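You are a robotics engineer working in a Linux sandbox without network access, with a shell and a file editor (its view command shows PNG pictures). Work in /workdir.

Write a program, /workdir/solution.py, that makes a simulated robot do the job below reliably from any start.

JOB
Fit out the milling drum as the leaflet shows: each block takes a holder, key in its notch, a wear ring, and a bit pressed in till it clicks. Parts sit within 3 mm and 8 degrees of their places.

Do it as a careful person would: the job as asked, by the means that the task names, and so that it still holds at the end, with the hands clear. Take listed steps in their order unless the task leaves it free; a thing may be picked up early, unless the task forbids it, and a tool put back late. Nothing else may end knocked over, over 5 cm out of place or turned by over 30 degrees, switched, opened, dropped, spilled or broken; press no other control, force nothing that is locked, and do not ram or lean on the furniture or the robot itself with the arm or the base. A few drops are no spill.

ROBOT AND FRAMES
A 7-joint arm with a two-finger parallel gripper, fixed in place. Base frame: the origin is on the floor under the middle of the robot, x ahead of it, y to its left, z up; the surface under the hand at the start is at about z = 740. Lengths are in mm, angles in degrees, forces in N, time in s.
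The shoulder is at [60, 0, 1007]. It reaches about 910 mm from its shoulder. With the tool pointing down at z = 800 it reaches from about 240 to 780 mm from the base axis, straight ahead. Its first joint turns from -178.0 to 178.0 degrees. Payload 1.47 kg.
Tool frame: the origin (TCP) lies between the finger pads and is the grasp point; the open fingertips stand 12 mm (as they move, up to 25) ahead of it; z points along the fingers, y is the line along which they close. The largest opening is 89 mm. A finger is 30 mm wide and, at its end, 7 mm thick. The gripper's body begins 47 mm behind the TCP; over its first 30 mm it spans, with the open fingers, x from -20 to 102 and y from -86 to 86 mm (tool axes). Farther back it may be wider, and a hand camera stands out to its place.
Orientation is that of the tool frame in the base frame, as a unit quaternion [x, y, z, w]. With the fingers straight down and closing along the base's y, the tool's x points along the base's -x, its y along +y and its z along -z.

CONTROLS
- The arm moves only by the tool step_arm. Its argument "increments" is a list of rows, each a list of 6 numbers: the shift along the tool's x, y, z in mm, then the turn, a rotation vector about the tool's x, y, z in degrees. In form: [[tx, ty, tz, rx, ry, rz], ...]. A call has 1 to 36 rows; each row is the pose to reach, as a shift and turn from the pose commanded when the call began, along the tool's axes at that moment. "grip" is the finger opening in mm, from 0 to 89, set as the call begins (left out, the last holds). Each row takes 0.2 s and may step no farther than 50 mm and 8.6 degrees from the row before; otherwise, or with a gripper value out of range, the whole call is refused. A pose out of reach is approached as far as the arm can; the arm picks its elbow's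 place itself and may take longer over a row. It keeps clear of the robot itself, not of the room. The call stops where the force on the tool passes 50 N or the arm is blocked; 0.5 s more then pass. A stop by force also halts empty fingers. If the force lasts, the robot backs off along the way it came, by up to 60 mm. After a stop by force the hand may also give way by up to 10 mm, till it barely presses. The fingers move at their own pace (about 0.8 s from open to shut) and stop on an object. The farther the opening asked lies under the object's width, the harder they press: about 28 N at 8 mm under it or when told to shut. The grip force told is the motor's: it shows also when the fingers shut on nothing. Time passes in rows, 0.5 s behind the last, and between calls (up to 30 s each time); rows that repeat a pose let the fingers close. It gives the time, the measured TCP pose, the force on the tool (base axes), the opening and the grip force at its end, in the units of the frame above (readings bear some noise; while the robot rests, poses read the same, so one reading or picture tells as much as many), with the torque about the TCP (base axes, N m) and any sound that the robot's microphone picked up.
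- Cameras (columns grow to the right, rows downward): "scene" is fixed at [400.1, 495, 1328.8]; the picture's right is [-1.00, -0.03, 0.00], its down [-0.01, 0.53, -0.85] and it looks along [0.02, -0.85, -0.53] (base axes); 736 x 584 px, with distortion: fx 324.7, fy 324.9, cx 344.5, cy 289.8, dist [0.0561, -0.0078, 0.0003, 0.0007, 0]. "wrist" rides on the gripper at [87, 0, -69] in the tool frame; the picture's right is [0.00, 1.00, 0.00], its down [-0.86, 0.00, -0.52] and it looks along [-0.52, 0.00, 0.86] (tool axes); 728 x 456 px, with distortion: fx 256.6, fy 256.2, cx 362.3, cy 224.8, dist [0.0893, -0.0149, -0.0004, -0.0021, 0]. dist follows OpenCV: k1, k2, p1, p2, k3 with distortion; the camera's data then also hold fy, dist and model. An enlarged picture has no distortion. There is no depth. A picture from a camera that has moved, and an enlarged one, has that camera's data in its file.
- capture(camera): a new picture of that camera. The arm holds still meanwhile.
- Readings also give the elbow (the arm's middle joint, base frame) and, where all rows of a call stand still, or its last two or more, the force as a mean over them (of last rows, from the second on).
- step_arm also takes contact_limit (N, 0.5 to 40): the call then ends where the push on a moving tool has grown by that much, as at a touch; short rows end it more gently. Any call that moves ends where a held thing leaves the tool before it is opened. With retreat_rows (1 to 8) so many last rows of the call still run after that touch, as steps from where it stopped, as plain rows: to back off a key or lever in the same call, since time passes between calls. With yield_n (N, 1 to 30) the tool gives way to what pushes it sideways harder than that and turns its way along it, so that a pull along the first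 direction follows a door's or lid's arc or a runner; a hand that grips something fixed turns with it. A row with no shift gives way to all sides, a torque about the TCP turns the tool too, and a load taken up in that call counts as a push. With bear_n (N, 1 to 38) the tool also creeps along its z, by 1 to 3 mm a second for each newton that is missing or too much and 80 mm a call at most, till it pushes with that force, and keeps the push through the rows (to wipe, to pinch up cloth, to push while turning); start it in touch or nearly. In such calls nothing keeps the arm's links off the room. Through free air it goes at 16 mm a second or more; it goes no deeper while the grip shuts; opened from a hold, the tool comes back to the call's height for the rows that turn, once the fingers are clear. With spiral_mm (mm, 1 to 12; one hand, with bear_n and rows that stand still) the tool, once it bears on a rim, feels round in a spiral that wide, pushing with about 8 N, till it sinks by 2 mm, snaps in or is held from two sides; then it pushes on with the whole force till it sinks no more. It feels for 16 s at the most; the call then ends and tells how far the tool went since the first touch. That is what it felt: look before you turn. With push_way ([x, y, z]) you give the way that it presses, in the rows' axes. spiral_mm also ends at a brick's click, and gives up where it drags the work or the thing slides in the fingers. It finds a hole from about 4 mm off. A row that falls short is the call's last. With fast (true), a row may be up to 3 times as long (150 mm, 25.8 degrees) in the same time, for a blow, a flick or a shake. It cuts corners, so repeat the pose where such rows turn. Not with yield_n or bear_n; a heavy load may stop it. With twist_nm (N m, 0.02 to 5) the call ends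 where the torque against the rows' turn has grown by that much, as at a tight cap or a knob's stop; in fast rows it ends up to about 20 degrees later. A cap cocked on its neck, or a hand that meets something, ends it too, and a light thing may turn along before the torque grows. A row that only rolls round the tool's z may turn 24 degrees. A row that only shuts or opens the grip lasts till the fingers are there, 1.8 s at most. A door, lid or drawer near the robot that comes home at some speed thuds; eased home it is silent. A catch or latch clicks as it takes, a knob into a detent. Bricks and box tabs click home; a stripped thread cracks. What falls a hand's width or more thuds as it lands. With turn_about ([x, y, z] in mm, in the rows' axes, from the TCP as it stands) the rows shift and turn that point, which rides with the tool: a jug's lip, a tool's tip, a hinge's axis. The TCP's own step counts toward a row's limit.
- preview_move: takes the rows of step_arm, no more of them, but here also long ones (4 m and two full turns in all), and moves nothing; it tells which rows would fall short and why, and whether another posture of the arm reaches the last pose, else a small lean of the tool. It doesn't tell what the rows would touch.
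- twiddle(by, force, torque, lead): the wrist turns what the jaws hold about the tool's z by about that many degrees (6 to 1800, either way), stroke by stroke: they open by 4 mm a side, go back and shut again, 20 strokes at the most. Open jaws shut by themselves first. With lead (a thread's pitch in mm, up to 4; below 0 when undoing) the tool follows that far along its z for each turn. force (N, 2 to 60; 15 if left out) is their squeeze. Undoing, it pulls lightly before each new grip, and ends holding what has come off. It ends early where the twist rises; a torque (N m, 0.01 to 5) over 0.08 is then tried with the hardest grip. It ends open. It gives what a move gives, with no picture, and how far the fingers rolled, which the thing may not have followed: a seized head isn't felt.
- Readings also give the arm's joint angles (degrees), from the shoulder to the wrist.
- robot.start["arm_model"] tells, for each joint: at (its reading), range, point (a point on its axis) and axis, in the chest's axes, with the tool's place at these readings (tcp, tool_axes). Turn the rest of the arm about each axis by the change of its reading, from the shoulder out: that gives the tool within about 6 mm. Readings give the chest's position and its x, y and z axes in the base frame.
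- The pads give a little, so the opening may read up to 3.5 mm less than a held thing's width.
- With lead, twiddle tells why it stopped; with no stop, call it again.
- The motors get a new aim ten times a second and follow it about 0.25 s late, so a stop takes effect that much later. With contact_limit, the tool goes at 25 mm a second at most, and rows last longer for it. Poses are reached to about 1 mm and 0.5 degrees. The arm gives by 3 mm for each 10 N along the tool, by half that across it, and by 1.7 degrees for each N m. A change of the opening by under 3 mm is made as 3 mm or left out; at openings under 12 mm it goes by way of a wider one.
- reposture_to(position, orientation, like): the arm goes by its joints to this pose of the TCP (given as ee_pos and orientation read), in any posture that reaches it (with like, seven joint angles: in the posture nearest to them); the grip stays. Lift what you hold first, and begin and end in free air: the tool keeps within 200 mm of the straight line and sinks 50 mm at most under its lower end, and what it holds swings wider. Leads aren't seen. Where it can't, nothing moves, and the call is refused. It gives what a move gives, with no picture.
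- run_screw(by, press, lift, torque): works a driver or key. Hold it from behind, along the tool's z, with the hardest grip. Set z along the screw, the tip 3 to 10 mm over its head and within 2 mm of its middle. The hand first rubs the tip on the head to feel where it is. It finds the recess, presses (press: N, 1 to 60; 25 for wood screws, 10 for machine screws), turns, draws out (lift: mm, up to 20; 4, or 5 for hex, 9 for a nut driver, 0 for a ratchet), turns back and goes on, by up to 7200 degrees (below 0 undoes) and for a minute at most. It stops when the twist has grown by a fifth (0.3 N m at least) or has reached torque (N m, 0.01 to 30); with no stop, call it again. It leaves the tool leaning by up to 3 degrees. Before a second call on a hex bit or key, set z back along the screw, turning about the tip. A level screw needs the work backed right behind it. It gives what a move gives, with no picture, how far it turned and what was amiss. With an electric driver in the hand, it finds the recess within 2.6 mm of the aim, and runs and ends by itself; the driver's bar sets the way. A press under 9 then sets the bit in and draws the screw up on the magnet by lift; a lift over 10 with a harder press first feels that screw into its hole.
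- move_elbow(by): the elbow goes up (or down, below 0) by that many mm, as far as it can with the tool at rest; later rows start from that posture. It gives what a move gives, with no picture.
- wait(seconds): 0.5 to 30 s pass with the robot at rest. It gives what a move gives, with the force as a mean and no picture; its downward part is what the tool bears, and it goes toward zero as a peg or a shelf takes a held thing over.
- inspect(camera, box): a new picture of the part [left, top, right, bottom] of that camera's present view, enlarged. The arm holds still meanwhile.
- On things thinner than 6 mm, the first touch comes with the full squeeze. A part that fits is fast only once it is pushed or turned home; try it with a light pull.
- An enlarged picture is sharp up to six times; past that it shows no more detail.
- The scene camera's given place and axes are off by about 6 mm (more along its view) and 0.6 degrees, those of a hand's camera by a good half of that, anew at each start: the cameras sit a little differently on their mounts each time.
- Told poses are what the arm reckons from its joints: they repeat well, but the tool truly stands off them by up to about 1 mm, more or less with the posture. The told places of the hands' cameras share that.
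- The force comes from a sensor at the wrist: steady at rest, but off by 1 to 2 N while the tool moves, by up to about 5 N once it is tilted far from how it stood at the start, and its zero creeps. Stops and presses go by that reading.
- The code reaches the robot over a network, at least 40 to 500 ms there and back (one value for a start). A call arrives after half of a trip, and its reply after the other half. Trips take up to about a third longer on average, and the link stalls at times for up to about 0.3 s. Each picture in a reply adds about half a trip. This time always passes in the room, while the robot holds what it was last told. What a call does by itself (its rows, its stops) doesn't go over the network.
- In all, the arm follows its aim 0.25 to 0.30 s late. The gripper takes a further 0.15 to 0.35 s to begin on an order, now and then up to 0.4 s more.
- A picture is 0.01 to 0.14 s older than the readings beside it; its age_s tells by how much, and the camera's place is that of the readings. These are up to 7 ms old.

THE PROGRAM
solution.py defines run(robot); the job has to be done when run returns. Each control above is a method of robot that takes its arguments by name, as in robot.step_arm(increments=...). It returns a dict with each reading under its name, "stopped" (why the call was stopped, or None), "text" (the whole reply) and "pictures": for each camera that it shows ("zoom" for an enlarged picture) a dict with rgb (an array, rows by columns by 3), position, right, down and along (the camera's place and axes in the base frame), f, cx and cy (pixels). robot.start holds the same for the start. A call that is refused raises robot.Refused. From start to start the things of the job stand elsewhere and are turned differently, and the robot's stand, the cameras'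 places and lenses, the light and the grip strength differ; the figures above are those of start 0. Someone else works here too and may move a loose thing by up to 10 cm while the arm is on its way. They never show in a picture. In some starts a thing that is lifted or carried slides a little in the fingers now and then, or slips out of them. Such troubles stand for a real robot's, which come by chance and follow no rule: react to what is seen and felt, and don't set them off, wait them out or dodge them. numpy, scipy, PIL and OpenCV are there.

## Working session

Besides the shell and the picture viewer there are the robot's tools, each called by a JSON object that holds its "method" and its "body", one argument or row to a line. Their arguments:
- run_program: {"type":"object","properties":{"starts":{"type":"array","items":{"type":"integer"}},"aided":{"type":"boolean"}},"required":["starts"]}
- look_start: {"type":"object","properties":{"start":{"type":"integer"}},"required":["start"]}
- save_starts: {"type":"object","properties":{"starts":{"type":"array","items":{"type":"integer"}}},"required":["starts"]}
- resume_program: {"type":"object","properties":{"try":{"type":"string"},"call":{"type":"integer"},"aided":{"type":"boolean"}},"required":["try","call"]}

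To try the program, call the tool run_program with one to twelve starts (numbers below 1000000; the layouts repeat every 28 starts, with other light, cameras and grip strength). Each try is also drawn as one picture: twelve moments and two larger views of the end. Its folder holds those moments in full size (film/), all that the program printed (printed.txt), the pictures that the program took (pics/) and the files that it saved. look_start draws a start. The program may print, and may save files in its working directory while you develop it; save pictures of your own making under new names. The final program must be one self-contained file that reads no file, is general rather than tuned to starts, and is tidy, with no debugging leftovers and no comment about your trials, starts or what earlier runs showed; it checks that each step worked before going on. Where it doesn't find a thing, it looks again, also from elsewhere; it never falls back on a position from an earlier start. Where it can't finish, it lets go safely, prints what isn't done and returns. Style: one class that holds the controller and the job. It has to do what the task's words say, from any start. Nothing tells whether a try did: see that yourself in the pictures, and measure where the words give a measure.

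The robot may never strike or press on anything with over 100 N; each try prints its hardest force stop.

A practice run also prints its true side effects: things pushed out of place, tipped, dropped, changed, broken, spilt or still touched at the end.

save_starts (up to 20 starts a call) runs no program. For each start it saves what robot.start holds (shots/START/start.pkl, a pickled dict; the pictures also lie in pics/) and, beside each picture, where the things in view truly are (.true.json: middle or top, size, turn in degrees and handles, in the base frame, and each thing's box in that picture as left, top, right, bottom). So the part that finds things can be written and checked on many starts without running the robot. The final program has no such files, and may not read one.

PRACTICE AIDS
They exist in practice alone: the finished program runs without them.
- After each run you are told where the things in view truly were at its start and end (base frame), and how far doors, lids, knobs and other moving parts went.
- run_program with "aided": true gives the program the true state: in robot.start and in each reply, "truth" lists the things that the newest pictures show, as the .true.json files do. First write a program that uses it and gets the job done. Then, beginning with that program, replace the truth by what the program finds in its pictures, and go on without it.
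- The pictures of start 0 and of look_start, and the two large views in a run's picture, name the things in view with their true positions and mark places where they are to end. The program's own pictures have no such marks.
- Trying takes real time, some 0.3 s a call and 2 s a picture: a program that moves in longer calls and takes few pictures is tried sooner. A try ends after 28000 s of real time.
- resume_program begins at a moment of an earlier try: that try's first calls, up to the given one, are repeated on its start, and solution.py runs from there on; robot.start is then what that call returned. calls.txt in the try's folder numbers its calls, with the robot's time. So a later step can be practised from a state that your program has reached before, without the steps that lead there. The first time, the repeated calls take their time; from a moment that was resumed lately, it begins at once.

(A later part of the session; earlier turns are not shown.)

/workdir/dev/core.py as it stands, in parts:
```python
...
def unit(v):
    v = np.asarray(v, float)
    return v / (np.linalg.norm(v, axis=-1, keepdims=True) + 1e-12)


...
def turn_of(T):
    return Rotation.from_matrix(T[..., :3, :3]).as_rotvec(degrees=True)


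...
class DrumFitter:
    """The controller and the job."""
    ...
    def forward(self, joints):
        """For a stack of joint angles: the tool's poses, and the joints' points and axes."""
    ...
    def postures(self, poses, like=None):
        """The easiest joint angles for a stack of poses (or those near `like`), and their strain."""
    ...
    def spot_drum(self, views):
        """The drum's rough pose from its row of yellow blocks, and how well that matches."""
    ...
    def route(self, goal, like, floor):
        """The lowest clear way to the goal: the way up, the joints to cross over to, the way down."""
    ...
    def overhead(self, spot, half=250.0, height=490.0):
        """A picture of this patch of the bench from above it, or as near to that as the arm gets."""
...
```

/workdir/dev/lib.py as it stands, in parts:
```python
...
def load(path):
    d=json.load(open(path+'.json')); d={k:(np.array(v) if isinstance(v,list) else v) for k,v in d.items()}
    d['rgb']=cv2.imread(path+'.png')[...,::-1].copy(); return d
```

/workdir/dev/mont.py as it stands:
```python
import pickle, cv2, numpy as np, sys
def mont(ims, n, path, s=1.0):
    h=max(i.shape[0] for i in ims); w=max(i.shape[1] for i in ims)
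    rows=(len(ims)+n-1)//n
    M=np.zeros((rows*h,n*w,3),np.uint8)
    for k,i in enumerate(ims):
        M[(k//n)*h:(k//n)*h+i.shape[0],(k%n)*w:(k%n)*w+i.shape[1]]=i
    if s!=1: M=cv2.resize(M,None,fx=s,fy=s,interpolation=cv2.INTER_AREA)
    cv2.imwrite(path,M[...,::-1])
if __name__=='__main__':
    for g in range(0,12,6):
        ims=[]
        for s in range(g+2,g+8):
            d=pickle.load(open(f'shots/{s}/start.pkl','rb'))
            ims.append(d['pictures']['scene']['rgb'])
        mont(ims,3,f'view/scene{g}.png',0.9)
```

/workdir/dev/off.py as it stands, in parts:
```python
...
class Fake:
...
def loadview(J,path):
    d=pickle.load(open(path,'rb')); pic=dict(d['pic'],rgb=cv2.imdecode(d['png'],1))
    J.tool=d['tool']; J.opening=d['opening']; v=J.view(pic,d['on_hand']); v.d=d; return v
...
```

```bash
cd /workdir/dev; cat p8_job.py dbg.py mk.py s.py ed.py t23.py
```

```text
    # ------------------------------------------------------------ the job

    def fitted(self, kind, block):
        return next((t for t in self.things if t.kind == kind and t.block == block), None)

    def done(self, kind, block):
        thing = self.fitted(kind, block)
        return thing is not None and thing.home

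    def check_fitted(self, things):
        """Looks closely at these parts to learn whether they sit in their seats."""
        seats = [self.seat(thing.kind, thing.block) for thing in things]
        middles = np.array([apply(seat, Z * MIDDLE[t.kind]) for t, seat in zip(things, seats)])
        views = self.close_look(middles.mean(0), 2, 35 + 30 * len(things))
        for thing, seat, middle in zip(things, seats, middles):
            model = self.model(thing.kind, middle, thing)
            starts = [thing.pose, *seat @ pose(np.outer(np.arange(0, TRAVEL[thing.kind], 4), Z))]
            T, mark = self.best_fit(starts, model, views, (3, 2.5, 2, 1.5, 1), [0.5, 0.5, 0.1, 1, 1, 1])
            if mark < GOOD and thing.kind == 'ring':
                T, mark = self.second_thoughts('ring', seat, model, views)
            x, y, z = (apply(T, Z * MIDDLE[thing.kind]) - middle) @ seat[:3, :3]
            tilt = angle(T[:3, 2], seat[:3, 2])
            self.note('check', thing.kind, thing.block, mark, np.round([x, y, z], 1), tilt)
            if mark < SURE or z < -5:
                raise Lost(f"the {thing.kind} isn't in its seat", thing)
            thing.pose, thing.home = T, np.hypot(x, y) < 2.3 and z < 2.2 and tilt < 5
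            if not thing.home:
                # A bit has to be pressed on: pulling at it would lift its holder out.
                thing.block = thing.block if thing.kind == 'bit' else None
                raise Trouble(f"the {thing.kind} doesn't sit right")

    def check_drum(self):
        """Looks over the topmost fitted part of each block, two blocks at a time."""
        for pair in ((3, 2), (1, 0)):
            stacks = [[self.fitted(kind, block) for kind in PARTS if self.fitted(kind, block)]
                      for block in pair]
            tops = [stack[-1] for stack in stacks if stack and stack[-1].home]
            if tops:
                self.check_fitted(tops)

    def look_round(self, near=None):
        """Looks for the parts that are missing: first about this spot, then all over the bench."""
        views = [] if near is None else self.survey(near)
        if views:
            self.find_things(views)
        if not views or any(self.missing(kind) for kind in PARTS):
            views += self.survey()
            self.forget(*self.loose('leaflet', *STANDS))
            for thing in self.loose(*PARTS):
                thing.examined, best = False, self.nearest_views(views, self.middle(thing))
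                if self.refit(thing, best, (3, 2, 2)) < SURE:
                    self.forget(thing)
            self.find_things(views)
            self.suspect_rings()
        self.note('found', [self.missing(kind) for kind in PARTS])

    def advance(self, kind, block):
        """Takes the next step towards this block's part of this kind."""
        if self.fitted(kind, block):
            return self.press(self.fitted(kind, block))
        if not self.loose(kind):
            self.look_round()
            raise Trouble(f'had to look for a {kind}')
        plan = self.choose(kind, block)
        if not plan.thing.examined:
            return self.examine(plan.thing)
        self.note('plan', plan)
        if plan.act == 'shove':
            return self.shove(plan)
        self.take(plan)
        return self.fit_held(plan, block) if plan.act == 'fit' else self.put_down(plan)

    def free_hand(self):
        """Puts the held part down in the open, by feel, however it hangs in the fingers."""
        plan = self.put_down_plan()
        if plan.cost < np.inf:
            goal = plan.goal @ plan.grip
        else:
            spots = self.free_spots(self.held)
            if not spots:
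                raise Trouble('found no open place on the bench')
            goal = frame(spots[0][0] + 40 * Z, -Z, spots[0][0] - self.shoulder)
        self.travel(pose(Z * 100) @ goal, self.bench + 320, goal)
        self.lower(pose(Z * (self.bench - goal[2, 3])) @ goal)

    def lay_down(self):
        """Lowers what is still held straight down, and lets go where it comes to rest."""
        if self.held is not None:
            with suppress(Lost):
                self.lower(pose(Z * (self.bench - self.tool[2, 3])) @ self.tool)

    def recover(self, trouble):
        """Gets back to an empty hand and to known places for all things."""
        for _ in range(3):
            print(f'Setback: {trouble}.')
            try:
                if isinstance(trouble, Lost):
                    spot = self.middle(trouble.thing)
                    self.forget(trouble.thing)
                    self.look_round(spot)
                    if spot[2] > self.bench + 70:
                        self.sound_up_to = None
                elif self.held is not None:
                    self.free_hand()
                return
            except Trouble as further:
                trouble = further
        self.lay_down()

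    def next_job(self):
        """The kind of part and the block that are next in the leaflet's order, if any is left."""
        for stage, kind in enumerate(PARTS):
            blocks = [block for block in range(len(BLOCKS)) if self.setbacks[kind][block] < 9
                      and not self.done(kind, block) and all(self.done(k, block) for k in PARTS[:stage])]
            if blocks:
                return kind, min(blocks, key=lambda block: self.setbacks[kind][block] // 3)
        return 'end', None

    def fit_all(self):
        """Works till the drum is done, and looks it over between stages and after a fall."""
        for _ in range(200):
            kind, block = self.next_job()
            self.checkpoint(f'{kind} {block}')
            try:
                if self.sound_up_to != kind:
                    self.check_drum()
                    self.sound_up_to = kind
                if block is None:
                    return
                self.advance(kind, block)
            except (Trouble, self.robot.Refused) as trouble:
                if block is not None:
                    self.setbacks[kind][block] += 1
                self.recover(trouble)

    def withdraw(self):
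        """Empties the hand, lifts it clear and opens it."""
        self.lay_down()
        up = self.raised(self.tool, self.bench + 340, self.joints)
        self.follow([pose(Z * 60) @ self.tool] if up is None else up[0])
        self.set_grip(89)

    def checkpoint(self, *a):
        pass

    def take_stock(self):
        """Finds the drum and all that lies about it."""
        views = self.find_drum()
        self.find_things(self.survey() + views[1:])
        self.suspect_rings()
        self.note('found', [self.missing(kind) for kind in PARTS])

    def work(self):
        try:
            self.take_stock()
            self.fit_all()
        except (Trouble, self.robot.Refused) as trouble:
            print(f'Giving up: {trouble}.')
        with suppress(Trouble, self.robot.Refused):
            self.withdraw()
        undone = [f'the {kind} of block {block + 1}' for kind in PARTS
                  for block in range(len(BLOCKS)) if not self.done(kind, block)]
        print('Not done: ' + ', '.join(undone) + '.' if undone else 'The drum is fitted out.')
import sys, pickle, time, os, copy
sys.path.insert(0,'/workdir/dev')
from core import *
np.set_printoptions(suppress=True,precision=2,linewidth=170)
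class Count:
    def __init__(s,r,n=0): s.r=r; s.start=r.start; s.Refused=r.Refused; s.n=n
    def __getattr__(s,k):
        f=getattr(s.r,k)
        def g(**a):
            s.n+=1; return f(**a)
        return g
def fmt(x):
    if isinstance(x,np.ndarray) and x.shape==(4,4): return f'{x[:3,3].round(1)}{turn_of(x).round(1)}'
    if isinstance(x,(float,np.floating)): return f'{x:.2f}'
    if isinstance(x,SimpleNamespace):
        d=-x.grip[2,:3]; t=x.thing
        return f"{x.act} {t.kind} at {t.pose[:3,3].round()} tilt {angle(t.pose[:3,2],Z):.0f} cost {x.cost:.1f} pitch {np.degrees(np.arctan2(d[0],d[2])):.0f} "+(f"w{x.width:.0f} goal {x.goal[:3,3].round()} {x.goal[2,2]:.1f}" if x.act!='shove' else f"{(x.way*x.length).round()}")
    return str(x)[:60]
class Rec(DrumFitter):
    nview=0; quiet=('try',)
    def __init__(s,robot,state=None):
        if state is None: super().__init__(Count(robot))
        else:
            s.__dict__.update(pickle.load(open(state,'rb'))); s.robot=Count(robot,s.calls); s.read(robot.start)
    def checkpoint(s,tag=''):
        s.calls=s.robot.n; d={k:v for k,v in s.__dict__.items() if k not in('robot','reply')}
        s.log(f'== state {s.calls} {tag} t={s.reply["t"]:.0f}')
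    def note(s,*a):
        s.log(f'[{s.robot.n} v{s.nview}]',*map(fmt,a))
    def log(s,*a):
        with open('log.txt','a') as f: print(*a,file=f)
    def recover(s,t):
        s.log(f'[{s.robot.n} v{s.nview}] !!!',t); super().recover(t)
    def read(s,r):
        if r.get('heard') and hasattr(s,'drum'): s.log(f'[{s.robot.n}] heard',r['heard'])
        if r.get('stopped') and 'as much as was asked' not in r['stopped']: s.log(f'[{s.robot.n}] STOP',r['stopped'][:110])
        return super().read(r)
    def show(s,v,P):
        im=getattr(v,'drawn',None)
        if im is None: im=v.drawn=v.rgb.copy()
        for u in s.pixels(v.camera,v.lens,P[:,:3]):
            if abs(u).max()<2000: cv2.circle(im,(int(u[0]*16),int(u[1]*16)),16,(255,0,255),-1,cv2.LINE_AA,4)
        cv2.imwrite(f'show{v.n:03d}.png',im[...,::-1])
    def view(s,picture,on_hand=True):
        v=super().view(picture,on_hand)
        s.nview+=1; v.n=s.nview
        ok,buf=cv2.imencode('.png',picture['rgb'])
        pickle.dump(dict(pic={k:x for k,x in picture.items() if k!='rgb'},png=buf,tool=s.tool,opening=s.opening,mount=s.mount,drum=s.drum,on_hand=on_hand,
            things=[SimpleNamespace(**{k:x for k,x in vars(t).items() if k!='views'}) for t in s.things],held=[t is s.held for t in s.things]),open(f'v{s.nview:03d}.pkl','wb'))
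        return v
    def take_stock(s):
        if s.drum is None: super().take_stock()
    def route(s,goal,like,floor):
        way=super().route(goal,like,floor)
        if way is None: pickle.dump((goal,like,floor,{k:v for k,v in s.__dict__.items() if k not in('robot','reply')}),open(f'noway{s.robot.n:03d}.pkl','wb'))
        return way
"""mk.py dev|final : writes /workdir/solution.py (final = core.py without the hooks)"""
import sys,re,os
os.system('/workdir/dev/build.sh')
if sys.argv[1]=='dev':
    open('/workdir/solution.py','w').write("import sys; sys.path.insert(0,'/workdir/dev')\nfrom dbg import *\ndef run(robot):\n    Rec(robot).work()\n")
else:
    s=open('/workdir/dev/core.py').read()
    s=re.sub(r"    def (note|show|checkpoint)\(self, \*a\):\n        pass\n\n?","",s)
    s=re.sub(r"^ *self\.(note|show|checkpoint)\(.*\)\n","",s,flags=re.M)
    s=s.rstrip()+"\n\n\ndef run(robot):\n    DrumFitter(robot).work()\n"
    s=re.sub(r"\n\n\n(    #|    def )",r"\n\n\1",s)
    open(sys.argv[2] if sys.argv[2:] else '/workdir/solution.py','w').write(s)
"""anomaly summary: s.py RUN [start ...]"""
import sys,glob,re
import numpy as np
def nums(x): return [float(v) for v in re.findall(r'-?\d+\.?\d*',x)]
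for d in sorted(glob.glob(f'/workdir/runs/{sys.argv[1]}_start*'),key=lambda d:int(d.split('start')[1])):
    if sys.argv[2:] and d.split('start')[1] not in sys.argv[2:]: continue
    print('#',d.split('/')[-1]); plan=plan0=''; st=''
    for l in open(d+'/log.txt'):
        l=re.sub(r'\[ +','[',re.sub(r' +',' ',l.rstrip())); w=l.split('] ',1)[-1]; n=nums(w); bad=False
        if l.startswith('=='): st=l.split()[2]; continue
        k=w.split()[0]
        if k=='plan': plan=plan0=l; bad=not w.startswith('plan fit') or float(re.search(r'cost (\S+)',w)[1])>7
        elif k=='try': bad=False
        elif k=='found': bad=any(n)
        elif k=='refit': bad=n[0]<0.45 or abs(np.array(n[1:4])).max()>3
        elif k=='key': bad=len(n)==2 and (n[0]<15 or n[1]>10)
        elif k=='down': bad='None' not in w
        elif k=='grip': bad=abs(n[0]-n[1])>1.5
        elif k=='lift': bad='None' not in w or np.hypot(n[1],n[2])>4
        elif w.startswith('in hand'): bad=n[0]<0.6 or abs(np.array(n[1:])).max()>3
        elif k=='seat': bad=abs(np.array(n[1:])).max()>1.5
        elif k=='in': bad=not(-3<n[2]<1.2 or 'bit' in plan0 and n[2]<22)
        elif k=='push': bad='True' not in w
        elif k=='heard': bad=w!='heard snap'
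        elif k=='press': bad='snap' not in w
        elif k=='check': bad=n[1]<0.6 or abs(np.array(n[2:5])).max()>1.8
        elif k=='lowered': bad=abs(n[2])>5 or 'None' in w
        else: bad=True
        if bad:
            if plan and plan!=l: print('   (',st,plan[:110],')')
            print(l[:150]); plan=''
def sub(f,a,b):
    s=open(f).read(); assert s.count(a)>=1,(f,a); open(f,'w').write(s.replace(a,b,1))
def between(f,a,b,new):
    s=open(f).read(); i=s.index(a); j=s.index(b,i); open(f,'w').write(s[:i]+new+s[j:])
from off import *
import dbg
def load(run,ks):
    n=int(run.split('start')[1]); J=DrumFitter(Fake(n)); f=lambda k:f'/workdir/runs/{run}/v{k:03d}.pkl'
    d=pickle.load(open(f(ks[-1]),'rb')); J.mount=d['mount']; J.drum=d['drum']; J.bench=J.drum[2,3]; J.things=d['things']; upgrade(J)
    J.note=lambda *a: print('  ',*map(dbg.fmt,a))
    return J,[loadview(J,f(k)) for k in ks]
def show(J):
    for t in J.things: print(t.kind,t.block,J.middle(t).round() if t.kind in PARTS else t.pose[:3,3].round(),round(angle(t.pose[:3,2],Z)))
if __name__=='__main__':
    J,vs=load('024_start6',range(278,288))
    J.forget(*J.loose(*SHAPES)); J.forget(J.fitted('ring',0),J.fitted('ring',3))
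    old=J.try_part
    def tp(kind,starts,views):
        print(kind,apply(starts[0],Z*MIDDLE[kind]).round(),len(J.nearest_views(views,apply(starts[0],Z*MIDDLE[kind]))),end=''); return old(kind,starts,views)
    J.try_part=tp
    t=time.time(); J.find_things(vs); print(time.time()-t); show(J)
```

```bash
cd /workdir; ls runs/027_start68 | head -30; cat runs/027_start68/log.txt; cat runs/027_start68/printed.txt; cat runs/027_start68/calls.txt | cut -c1-400; cat dev/off.py
```

```text
calls.txt
film
film.png
log.txt
pics
printed.txt
solution.py
v001.pkl
[3 v1] short [-35.5  74.3 -33.7][-10.3  -0.  109.3] [-54. -46.  27. 119.  21.  93.  72.]
Giving up: the arm didn't get where it was sent (the arm is in its own way).
Not done: the holder of block 1, the holder of block 2, the holder of block 3, the holder of block 4, the ring of block 1, the ring of block 2, the ring of block 3, the ring of block 4, the bit of block 1, the bit of block 2, the bit of block 3, the bit of block 4.
1 4.3 s reposture_to
2 6.2 s step_arm
3 7.3 s step_arm
4 8.2 s step_arm
import pickle, json, sys, time, glob
sys.path.insert(0,'/workdir/dev')
from core import *
from mont import mont
np.set_printoptions(suppress=True,precision=2,linewidth=170)
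class Fake:
    class Refused(Exception): pass
    def __init__(s,n): s.start=pickle.load(open(f'/workdir/shots/{n%28}/start.pkl','rb'))
def truth(n):
    T={}
    for c in ['scene','wrist']:
        for t in json.load(open(f'/workdir/shots/{n%28}/pics/000_{c}.true.json'))['things']:
            T[(t['name'],tuple(t['centre']))]=t
    return list(T.values())
def dots(J,v,P,im=None,col=(255,0,255),r=10):
    im=v.rgb.copy() if im is None else im
    for u in J.pixels(v.camera,v.lens,P[:,:3]):
        if abs(u).max()<2000: cv2.circle(im,(int(u[0]*16),int(u[1]*16)),r,col,-1,cv2.LINE_AA,4)
    return im
def loadview(J,path):
    d=pickle.load(open(path,'rb')); pic=dict(d['pic'],rgb=cv2.imdecode(d['png'],1))
    J.tool=d['tool']; J.opening=d['opening']; v=J.view(pic,d['on_hand']); v.d=d; return v
def survey(n):
    D=[d for d in sorted(glob.glob(f'/workdir/runs/01[0-3]_start{n}')) if len(glob.glob(d+'/v*.pkl'))>8][-1]
    F=sorted(glob.glob(D+'/v*.pkl')); J=DrumFitter(Fake(n)); d=pickle.load(open(F[-1],'rb')); J.mount=d['mount']; J.drum=d['drum']; J.bench=J.drum[2,3]
    vs=[loadview(J,f) for f in F[1:]]
    J.raw=[v for v in vs if 'dist' in v.lens]; vs=[v for v in vs if 'dist' not in v.lens]
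    J.calib=vs[:-5]; J.row=vs[-5:]; return J
def mosaic(J,views,s=1.0,z=10,xr=(480,-260),yr=(640,-640)):
    B,A=np.meshgrid(np.arange(*yr,-s),np.arange(*xr,-s)); P=apply(J.drum,np.stack([A,B,0*A+z],-1).reshape(-1,3)).reshape(*A.shape,3)
    out=np.zeros(A.shape+(3,)); best=np.full(A.shape,1e9)
    for v in views:
        c=J.sample(v,v.rgb.astype('f4'),P); d=np.linalg.norm(P-v.camera[:3,3],axis=-1)+(500 if 'dist' in v.lens else 0)
        m=np.isfinite(c[...,0])&(d<best); out[m]=c[m]; best[m]=d[m]
    return out.astype('u1')
def record(n):
    D=[d for d in sorted(glob.glob(f'/workdir/runs/*_start{n}')) if glob.glob(d+'/rec.pkl')][-1]
    rec=pickle.load(open(D+'/rec.pkl','rb')); J=DrumFitter(Fake(n)); f=lambda k:f'{D}/v{k:03d}.pkl'
    d=pickle.load(open(f(rec['row'][-1]),'rb')); J.mount=d['mount']; J.drum=d['drum']; J.bench=J.drum[2,3]
    J.calib=[loadview(J,f(k)) for k in rec['calib']]; J.row=[loadview(J,f(k)) for k in rec['row']]
    J.close=[(T,[loadview(J,f(k)) for k in ks]) for T,ks in rec['close']]; J.raw=[]
    return J
def scene(n):
    import os
    J=record(n); f=f'/workdir/dev/cache/{n}.pkl'
    if os.path.exists(f): J.things=pickle.load(open(f,'rb'))
    else:
        J.find_things(J.row+J.calib[1:]); os.makedirs('/workdir/dev/cache',exist_ok=True); pickle.dump(J.things,open(f,'wb'))
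    return J
def state(run,call):
    n=int(run.split('start')[1]); J=DrumFitter(Fake(n)); J.__dict__.update(pickle.load(open(f'/workdir/runs/{run}/state{call:03d}.pkl','rb'))); return upgrade(J)
def upgrade(J):
    for t in J.things:
        if not hasattr(t,'mark'): t.mark=1.0
    return J
```

```bash
cd /workdir; ls runs/027_start68/pics runs/027_start68/film; cat > dev/t30.py <<'E'
from off import *
d=pickle.load(open('/workdir/runs/027_start68/v001.pkl','rb'))
print(d['tool'][:3,3], turn_of(d['tool']))
J=DrumFitter(Fake(68)); print(J.tool[:3,3],J.joints, J.arm['range'])
J.tool=d['tool']
v=loadview(J,'/workdir/runs/027_start68/v001.pkl')
m,g=J.spot_drum([v]); print(m,g[:3,3])
def tr(goal,floor=0,then=None):
    print('goal',goal[:3,3],goal[:3,2],goal[:3,0]); like=J.postures(goal[None]); print(like)
    way=J.route(goal,like[0][0],floor); print(way[0][:,:3,3],way[1],[w[:3,3] for w in way[2]])
    raise SystemExit
J.travel=tr
J.overhead(g[:3,3])
E
cd dev; python3 t30.py
```

```text
runs/027_start68/film:
00_0s.png
01_0s.png
02_0s.png
03_6s.png
04_6s.png
05_6s.png
06_6s.png
07_6s.png
08_6s.png
09_8s.png
10_8s.png
11_8s.png

runs/027_start68/pics:
000_scene.json
000_scene.png
000_wrist.json
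000_wrist.png
[ 381.3  -86.  1123.4] [ -0.36 180.     0.  ]
[ 453.9  160.  1055.5] [  96.6  -26.6  -60.8  112.6  -23.3   81.9 -137.8] [[-175.  175.]
 [-116.  118.]
 [-175.  175.]
 [  -3.  181.]
 [-175.  175.]
 [ -95.  178.]
 [-175.  175.]]
0.6103189 [465.  55. 740.]
goal [ 401.14   46.31 1139.12] [ 0.27  0.04 -0.96] [0.95 0.13 0.28]
(array([[  7.76, -37.71,   0.02, 126.51,   0.02,  75.2 ,  -0.  ]]), array([0.]))
[[ 395.51  -32.87 1123.4 ]
 [ 409.71   20.27 1123.4 ]] [  7.76 -37.71   0.02 126.51   0.02  75.2   -0.  ] [array([ 401.14,   46.31, 1139.12]), array([ 401.14,   46.31, 1139.12])]
```

View /workdir/runs/027_start68/film.png

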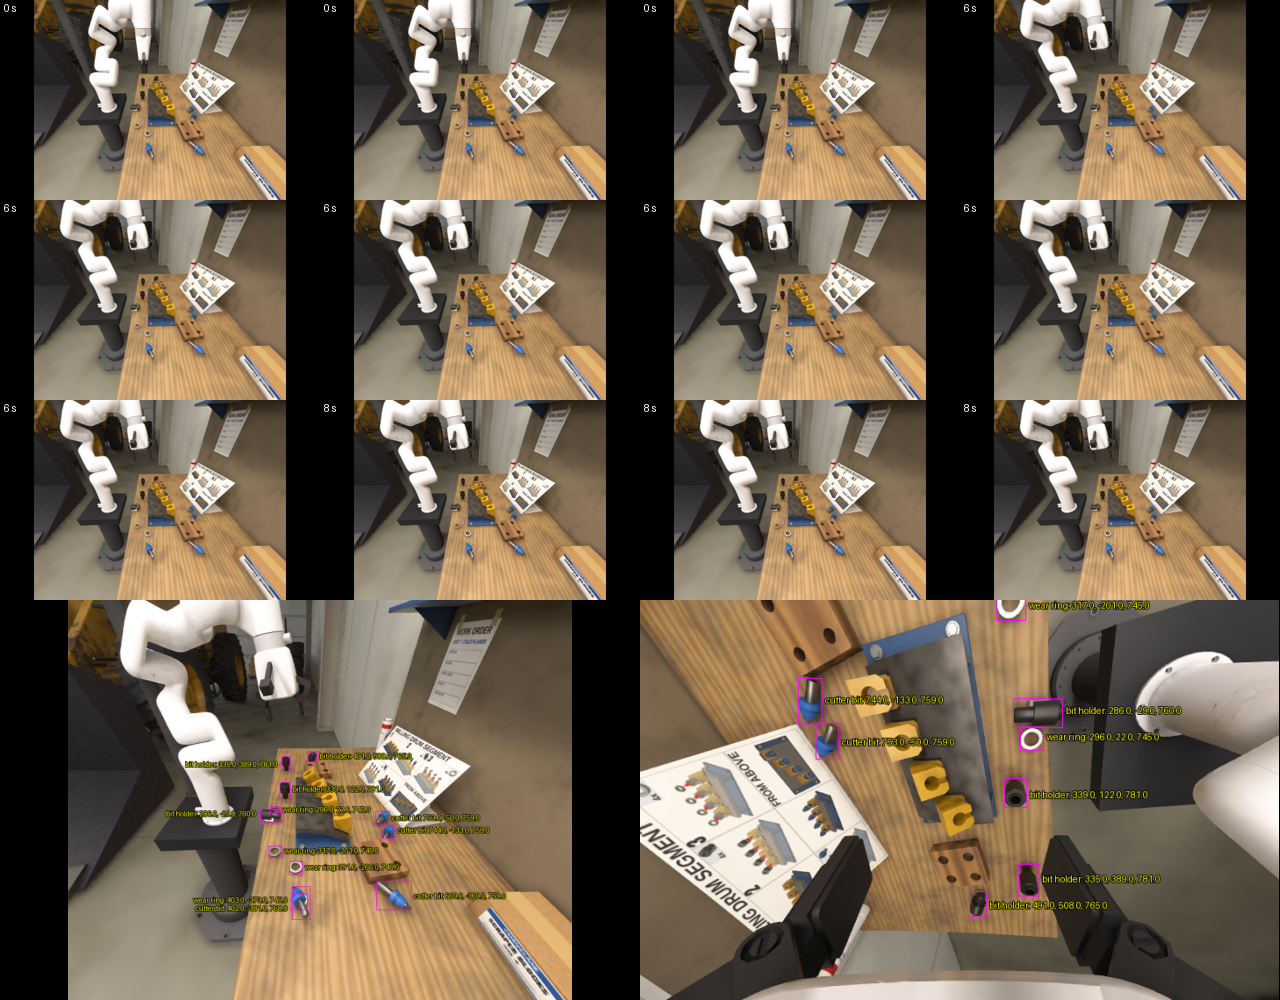

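{"method": "save_starts", "body": {
  "starts": [68,900,901,902,903,904,905,906,907,908,909,910,911,912,913,914,915,916,917,918]
}}

```text
shots/68: start.pkl, pics/000_scene.true.json, pics/000_wrist.true.json
shots/900: start.pkl, pics/000_scene.true.json, pics/000_wrist.true.json
shots/901: start.pkl, pics/000_scene.true.json, pics/000_wrist.true.json
shots/902: start.pkl, pics/000_scene.true.json, pics/000_wrist.true.json
shots/903: start.pkl, pics/000_scene.true.json, pics/000_wrist.true.json
shots/904: start.pkl, pics/000_scene.true.json, pics/000_wrist.true.json
shots/905: start.pkl, pics/000_scene.true.json, pics/000_wrist.true.json
shots/906: start.pkl, pics/000_scene.true.json, pics/000_wrist.true.json
shots/907: start.pkl, pics/000_scene.true.json, pics/000_wrist.true.json
shots/908: start.pkl, pics/000_scene.true.json, pics/000_wrist.true.json
shots/909: start.pkl, pics/000_scene.true.json, pics/000_wrist.true.json
shots/910: start.pkl, pics/000_scene.true.json, pics/000_wrist.true.json
shots/911: start.pkl, pics/000_scene.true.json, pics/000_wrist.true.json
shots/912: start.pkl, pics/000_scene.true.json, pics/000_wrist.true.json
shots/913: start.pkl, pics/000_scene.true.json, pics/000_wrist.true.json
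shots/914: start.pkl, pics/000_scene.true.json, pics/000_wrist.true.json
shots/915: start.pkl, pics/000_scene.true.json, pics/000_wrist.true.json
shots/916: start.pkl, pics/000_scene.true.json, pics/000_wrist.true.json
shots/917: start.pkl, pics/000_scene.true.json, pics/000_wrist.true.json
shots/918: start.pkl, pics/000_scene.true.json, pics/000_wrist.true.json
```

```bash
cd /workdir/dev; cat > t31.py <<'E'
from off import *
import os
for n in sorted(map(int,os.listdir('/workdir/shots'))):
    class F:
        Refused=Exception
    F.start=pickle.load(open(f'/workdir/shots/{n}/start.pkl','rb'))
    J=DrumFitter(F)
    T,p,_=J.forward(J.joints[None])
    left = unit(np.cross(Z, T[:, :3, 3] - 247 * T[:, :3, 2] - J.shoulder))
    print(n,n%28,J.tool[:3,3].round(),J.joints.round(),np.round(F.start['elbow']),'swivel',((p[:,3]-J.shoulder)*left).sum().round(), J.shoulder.round(), np.round(F.start['pictures']['scene']['position']))
E
python3 t31.py
```

```text
0 0 [ 259. -359. 1081.] [-61. -13.   0. 112.   0.  81. 119.] [  52.   14. 1304.] swivel 0.0 [  60.    0. 1007.] [ 400.  495. 1329.]
1 1 [ 389.   46. 1098.] [  77.  -46.  -43.  120.  -30.   97. -140.] [  53. -189. 1237.] swivel -186.0 [  60.   -0. 1007.] [ 221.  498. 1486.]
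2 2 [ 421. -312. 1056.] [-39.  -0.  -2. 103.   0.  78. 139.] [  98.  -33. 1300.] swivel -0.0 [  60.   -0. 1007.] [ 222.  497. 1488.]
3 3 [ 372.  258. 1138.] [  42.  -12.   -2.  102.   -0.   90. -140.] [  52.   -9. 1304.] swivel -2.0 [  60.   -0. 1007.] [  54. -498. 1488.]
4 4 [ 391.  -28. 1142.] [  71.  -47.  -43.  111.  -31.  105. -150.] [  33. -188. 1236.] swivel -190.0 [  60.   -0. 1007.] [ 400.  646. 1487.]
5 5 [ 168.  407. 1085.] [  75.  -11.    0.  110.    0.   82. -105.] [  58.   -5. 1305.] swivel 0.0 [  60.   -0. 1007.] [ 399.  647. 1327.]
6 6 [ 147.  445. 1049.] [  78.   -5.    1.  109.    0.   76. -101.] [  65.   25. 1304.] swivel 0.0 [  60.    0. 1007.] [ 399.  648. 1486.]
7 7 [ 418. -197. 1058.] [-44. -14.  13. 116.   3.  77. 148.] [  53.   23. 1304.] swivel 17.0 [  60.    0. 1007.] [ 398.  647. 1487.]
8 8 [ 386.  369. 1109.] [  48.    4.    1.   90.   -0.   87. -131.] [ 107.   53. 1296.] swivel -0.0 [  60.    0. 1007.] [  53.  500. 1487.]
9 9 [ 204. -394. 1152.] [-70.  -9.  -0.  96.  -0.  93. 110.] [  62.   -5. 1305.] swivel -0.0 [  60.    0. 1007.] [ 220. -498. 1326.]
10 10 [ 352.   90. 1101.] [  64.  -41.  -30.  124.  -19.   93. -141.] [  14. -153. 1258.] swivel -133.0 [  60.   -0. 1007.] [ 221. -496. 1328.]
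11 11 [ 425.  -71. 1131.] [-35. -20.  18. 109.   6.  90. 163.] [  24.   45. 1299.] swivel 38.0 [  60.    0. 1007.] [ 398.  497. 1487.]
12 12 [ 454.  160. 1056.] [  97.  -27.  -61.  113.  -23.   82. -138.] [ 118. -102. 1280.] swivel -117.0 [  60.   -0. 1007.] [ 402. -647. 1488.]
13 13 [ 291.  413. 1140.] [  60.    1.    1.   87.    0.   92. -119.] [  88.   50. 1299.] swivel -0.0 [  60.    0. 1007.] [  52.  500. 1326.]
14 14 [ -22.  384. 1090.] [101. -16.   1. 114.   0.  83. -78.] [  66.  -32. 1303.] swivel 1.0 [  60.    0. 1007.] [ 219.  498. 1486.]
15 15 [ 391.   15. 1093.] [  85.  -57.  -46.  119.  -38.  104. -135.] [  77. -228. 1198.] swivel -228.0 [  60.    0. 1007.] [  51.  497. 1487.]
16 16 [ 396.  165. 1146.] [  78.  -25.  -38.  105.  -15.   95. -139.] [  74.  -91. 1290.] swivel -88.0 [  60.    0. 1007.] [ 222.  500. 1486.]
17 17 [ 386.  -67. 1056.] [-34. -30.  17. 129.   9.  80. 160.] [ -18.   72. 1285.] swivel 54.0 [  60.    0. 1007.] [  52. -646. 1328.]
18 18 [ 387.  -62. 1057.] [  63.  -52.  -47.  126.  -36.   94. -154.] [  -3. -204. 1214.] swivel -212.0 [  60.   -0. 1007.] [  50.  646. 1487.]
19 19 [ 170.  410. 1075.] [  75.  -11.    0.  111.    0.   80. -105.] [  59.   -2. 1305.] swivel 0.0 [  60.    0. 1007.] [ 400.  499. 1486.]
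20 20 [ 339.  157. 1071.] [  64.  -35.  -25.  128.  -14.   85. -136.] [  23. -125. 1275.] swivel -91.0 [  60.   -0. 1007.] [ 402. -497. 1487.]
21 21 [ 388.  -31. 1064.] [  70.  -55.  -47.  125.  -37.   97. -146.] [  22. -219. 1205.] swivel -222.0 [  60.    0. 1007.] [ 401. -646. 1328.]
22 22 [ 453.  207. 1052.] [  36.   -7.   -7.  111.   -1.   76. -152.] [  77.    4. 1304.] swivel -4.0 [  60.    0. 1007.] [  54.  500. 1328.]
23 23 [ 384.   74. 1110.] [  80.  -44.  -42.  118.  -28.   97. -137.] [  63. -178. 1246.] swivel -174.0 [  60.    0. 1007.] [ 404. -497. 1488.]
24 24 [ 354.  298. 1115.] [  46.  -11.   -0.  104.   -0.   87. -135.] [  58.   -3. 1305.] swivel -0.0 [  60.    0. 1007.] [  54.  500. 1327.]
25 25 [ 342. -235. 1132.] [-37. -20.  -2. 110.  -1.  90. 141.] [  17.   29. 1300.] swivel -5.0 [  60.   -0. 1007.] [ 399.  497. 1487.]
26 26 [ 100.  415. 1064.] [ 84. -12.   1. 114.   0.  78. -96.] [  58.  -10. 1305.] swivel 1.0 [  60.    0. 1007.] [ 402. -645. 1329.]
27 27 [ 376.  316. 1099.] [  45.   -6.    0.  102.    0.   84. -135.] [  76.   16. 1304.] swivel 0.0 [  60.   -0. 1007.] [  52. -496. 1328.]
68 12 [ 381.  -86. 1123.] [-93. -50.  44. 114.  33. 104. 128.] [ 108.  198. 1224.] swivel 204.0 [  60.   -0. 1007.] [ 400. -645. 1328.]
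900 4 [ 371.   79. 1086.] [  72.  -43.  -38.  124.  -25.   92. -139.] [  37. -171. 1249.] swivel -161.0 [  60.    0. 1007.] [ 223. -497. 1328.]
901 5 [ 367.  282. 1119.] [  40.  -11.    2.  104.    0.   87. -138.] [  55.   -2. 1305.] swivel 2.0 [  60.    0. 1007.] [  53.  648. 1487.]
902 6 [ 455.  239. 1129.] [  31.   -2.    0.   93.    0.   89. -149.] [  96.   22. 1302.] swivel 0.0 [  60.    0. 1007.] [ 220.  498. 1486.]
903 7 [ 378.  266. 1074.] [  43.  -12.   -3.  112.   -1.   80. -139.] [  54.  -10. 1304.] swivel -3.0 [  60.   -0. 1007.] [ 402. -497. 1487.]
904 8 [ 404. -225. 1105.] [-42. -13.   8. 108.   2.  85. 145.] [  54.   14. 1304.] swivel 9.0 [  60.    0. 1007.] [ 402.  646. 1328.]
905 9 [ 450. -105. 1059.] [-42. -16.  24. 117.   7.  78. 159.] [  48.   39. 1302.] swivel 35.0 [  60.    0. 1007.] [  52. -647. 1327.]
906 10 [ 387.  -60. 1140.] [  67.  -48.  -43.  111.  -32.  105. -155.] [  18. -190. 1233.] swivel -194.0 [  60.   -0. 1007.] [  51. -646. 1488.]
907 11 [ 350.  160. 1063.] [  62.  -32.  -25.  128.  -13.   82. -138.] [  24. -114. 1280.] swivel -82.0 [  60.    0. 1007.] [ 222. -497. 1487.]
908 12 [ 437.  160. 1152.] [  93.  -23.  -54.   98.  -18.   96. -140.] [ 107.  -82. 1289.] swivel -94.0 [  60.   -0. 1007.] [  50. -646. 1488.]
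909 13 [ 391.  208. 1051.] [  56.  -18.  -21.  121.   -7.   77. -142.] [  50.  -49. 1300.] swivel -36.0 [  60.   -0. 1007.] [  52.  499. 1326.]
910 14 [ 175.  433. 1143.] [  73.   -4.    2.   92.    0.   92. -105.] [  68.   31. 1303.] swivel 1.0 [  60.    0. 1007.] [ 399.  647. 1487.]
911 15 [ 375. -141. 1076.] [-94. -46.  46. 122.  31.  93. 124.] [ 112.  182. 1237.] swivel 187.0 [  60.    0. 1007.] [ 401.  646. 1488.]
912 16 [ 150.  452. 1156.] [  79.   -1.    0.   86.    0.   94. -101.] [  70.   48. 1301.] swivel 0.0 [  60.   -0. 1007.] [ 221.  648. 1326.]
913 17 [ 300. -302. 1120.] [-52. -17.   0. 109.   0.  88. 128.] [  39.   28. 1303.] swivel 1.0 [  60.   -0. 1007.] [  52. -645. 1329.]
914 18 [ 406.  125. 1132.] [  88.  -35.  -46.  108.  -24.   97. -135.] [  93. -139. 1268.] swivel -142.0 [  60.    0. 1007.] [  53.  498. 1488.]
915 19 [ 400.  -64. 1139.] [-90. -47.  46. 109.  33. 105. 134.] [  99.  188. 1235.] swivel 192.0 [  60.    0. 1007.] [  51.  647. 1487.]
916 20 [ 372. -275. 1134.] [-34. -11.  -6. 101.  -1.  90. 140.] [  54.   -3. 1305.] swivel -6.0 [  60.    0. 1007.] [  54.  647. 1488.]
917 21 [ 381.  263. 1092.] [  43.  -12.   -3.  109.   -1.   83. -140.] [  54.   -9. 1304.] swivel -3.0 [  60.    0. 1007.] [ 222. -646. 1488.]
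918 22 [  50.  460. 1147.] [ 91.  -1.   1.  89.   0.  92. -89.] [  59.   46. 1301.] swivel 0.0 [  60.    0. 1007.] [ 219.  498. 1486.]
```

```bash
cd /workdir/runs; grep -H "short" 02[3-7]_start*/log.txt | cut -c1-200; grep -H "STOP" 02[3-7]_start*/log.txt | cut -c1-170 | awk -F'STOP' '{print $2}' | sed 's/[0-9]\+/N/g' | sort | uniq -c | sort -rn | head -20
```

```text
023_start2/log.txt:[265 v68] short [-3.5 -2.6  2.6][ 0.4 -0.1 -0.2] [ 52.  66. -13.  51. -38.  44.  27.]
023_start6/log.txt:[75 v25] short [46.8 -2.8 -0.6][-0.1 -0.1 -0.3] [110. -16.   1. 157. -72.  36.  84.]
025_start10/log.txt:[317 v77] short [199.8 237.2 230. ][ -9.  -32.1   1.4] [-5. 60.  0. 51.  1. 76. 10.]
025_start10/log.txt:[317 v77] short [   8.6 -430.    69.8][ -2.1   0.7 -12.7] [-5. 60.  0. 51.  1. 76. 10.]
025_start10/log.txt:[317 v77] short [-204.8 -375.3  101.5][ -6.3   0.8 -42.4] [-5. 60.  0. 51.  1. 76. 10.]
025_start10/log.txt:[317 v77] short [ 374.2 -210.    15.4][ 6.4  0.6 46.7] [-5. 60.  0. 51.  1. 76. 10.]
025_start14/log.txt:[142 v39] short [30.1 -1.6  0.5][-0.2  0.  -0.1] [108. -15.   2. 158. -75.  35.  87.]
025_start34/log.txt:[113 v33] short [47.8 -2.5 -0.8][0.2 0.1 0.1] [111. -17.  -0. 158. -73.  36.  84.]
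025_start36/log.txt:[323 v80] short [-122.5    1.8  111. ][  26.3   17.5 -133.9] [-116.    9.  127.  150.  -16.   32. -155.]
025_start36/log.txt:[323 v80] short [-470.5 -332.7  110.9][ 14.3   3.5 128.9] [-116.    9.  127.  150.  -16.   32. -155.]
025_start36/log.txt:[323 v80] short [ 517.5 -243.8  -33.2][ -11.     2.  -109.8] [-116.    9.  127.  150.  -16.   32. -155.]
025_start36/log.txt:[323 v80] short [-52.6 576.5  50.3][2.1 4.5 9.5] [-116.    9.  127.  150.  -16.   32. -155.]
025_start41/log.txt:[70 v25] short [11.8 -2.8  2.5][-0.3  0.1  0.2] [ 99. -19.   5. 163. -76.  35.  91.]
025_start41/log.txt:[80 v26] short [11.  -2.2  3.1][-0.3 -0.1  0.2] [ 99. -19.   5. 163. -76.  35.  90.]
025_start45/log.txt:[20 v8] short [-10.2 126.1   3.9][-4.5  4.5 23.4] [-51. -44.  15. 127.  14.  83. -15.]
025_start47/log.txt:[78 v26] short [ 98.6  23.7 -33.1][-14.4 -11.4  -6.7] [ 34.  61. 102. 146. -79. 133. 120.]
027_start68/log.txt:[3 v1] short [-35.5  74.3 -33.7][-10.3  -0.  109.3] [-54. -46.  27. 119.  21.  93.  72.]
     15  stopped in row N: the held thing left the tool; the commanded pose is now the measured one
     13  stopped in row N: it sank and bears again, or is held from two sides; the commanded pose is now the measured o
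      3  the held thing left the tool; the commanded pose is now the measured one
      2  stopped in row N: the force on the tool passed its limit at N N (the readings are from after the stop); the 
      1  stopped in row N: the force on the tool passed its limit at N N (the readings are from after the stop); the c
```

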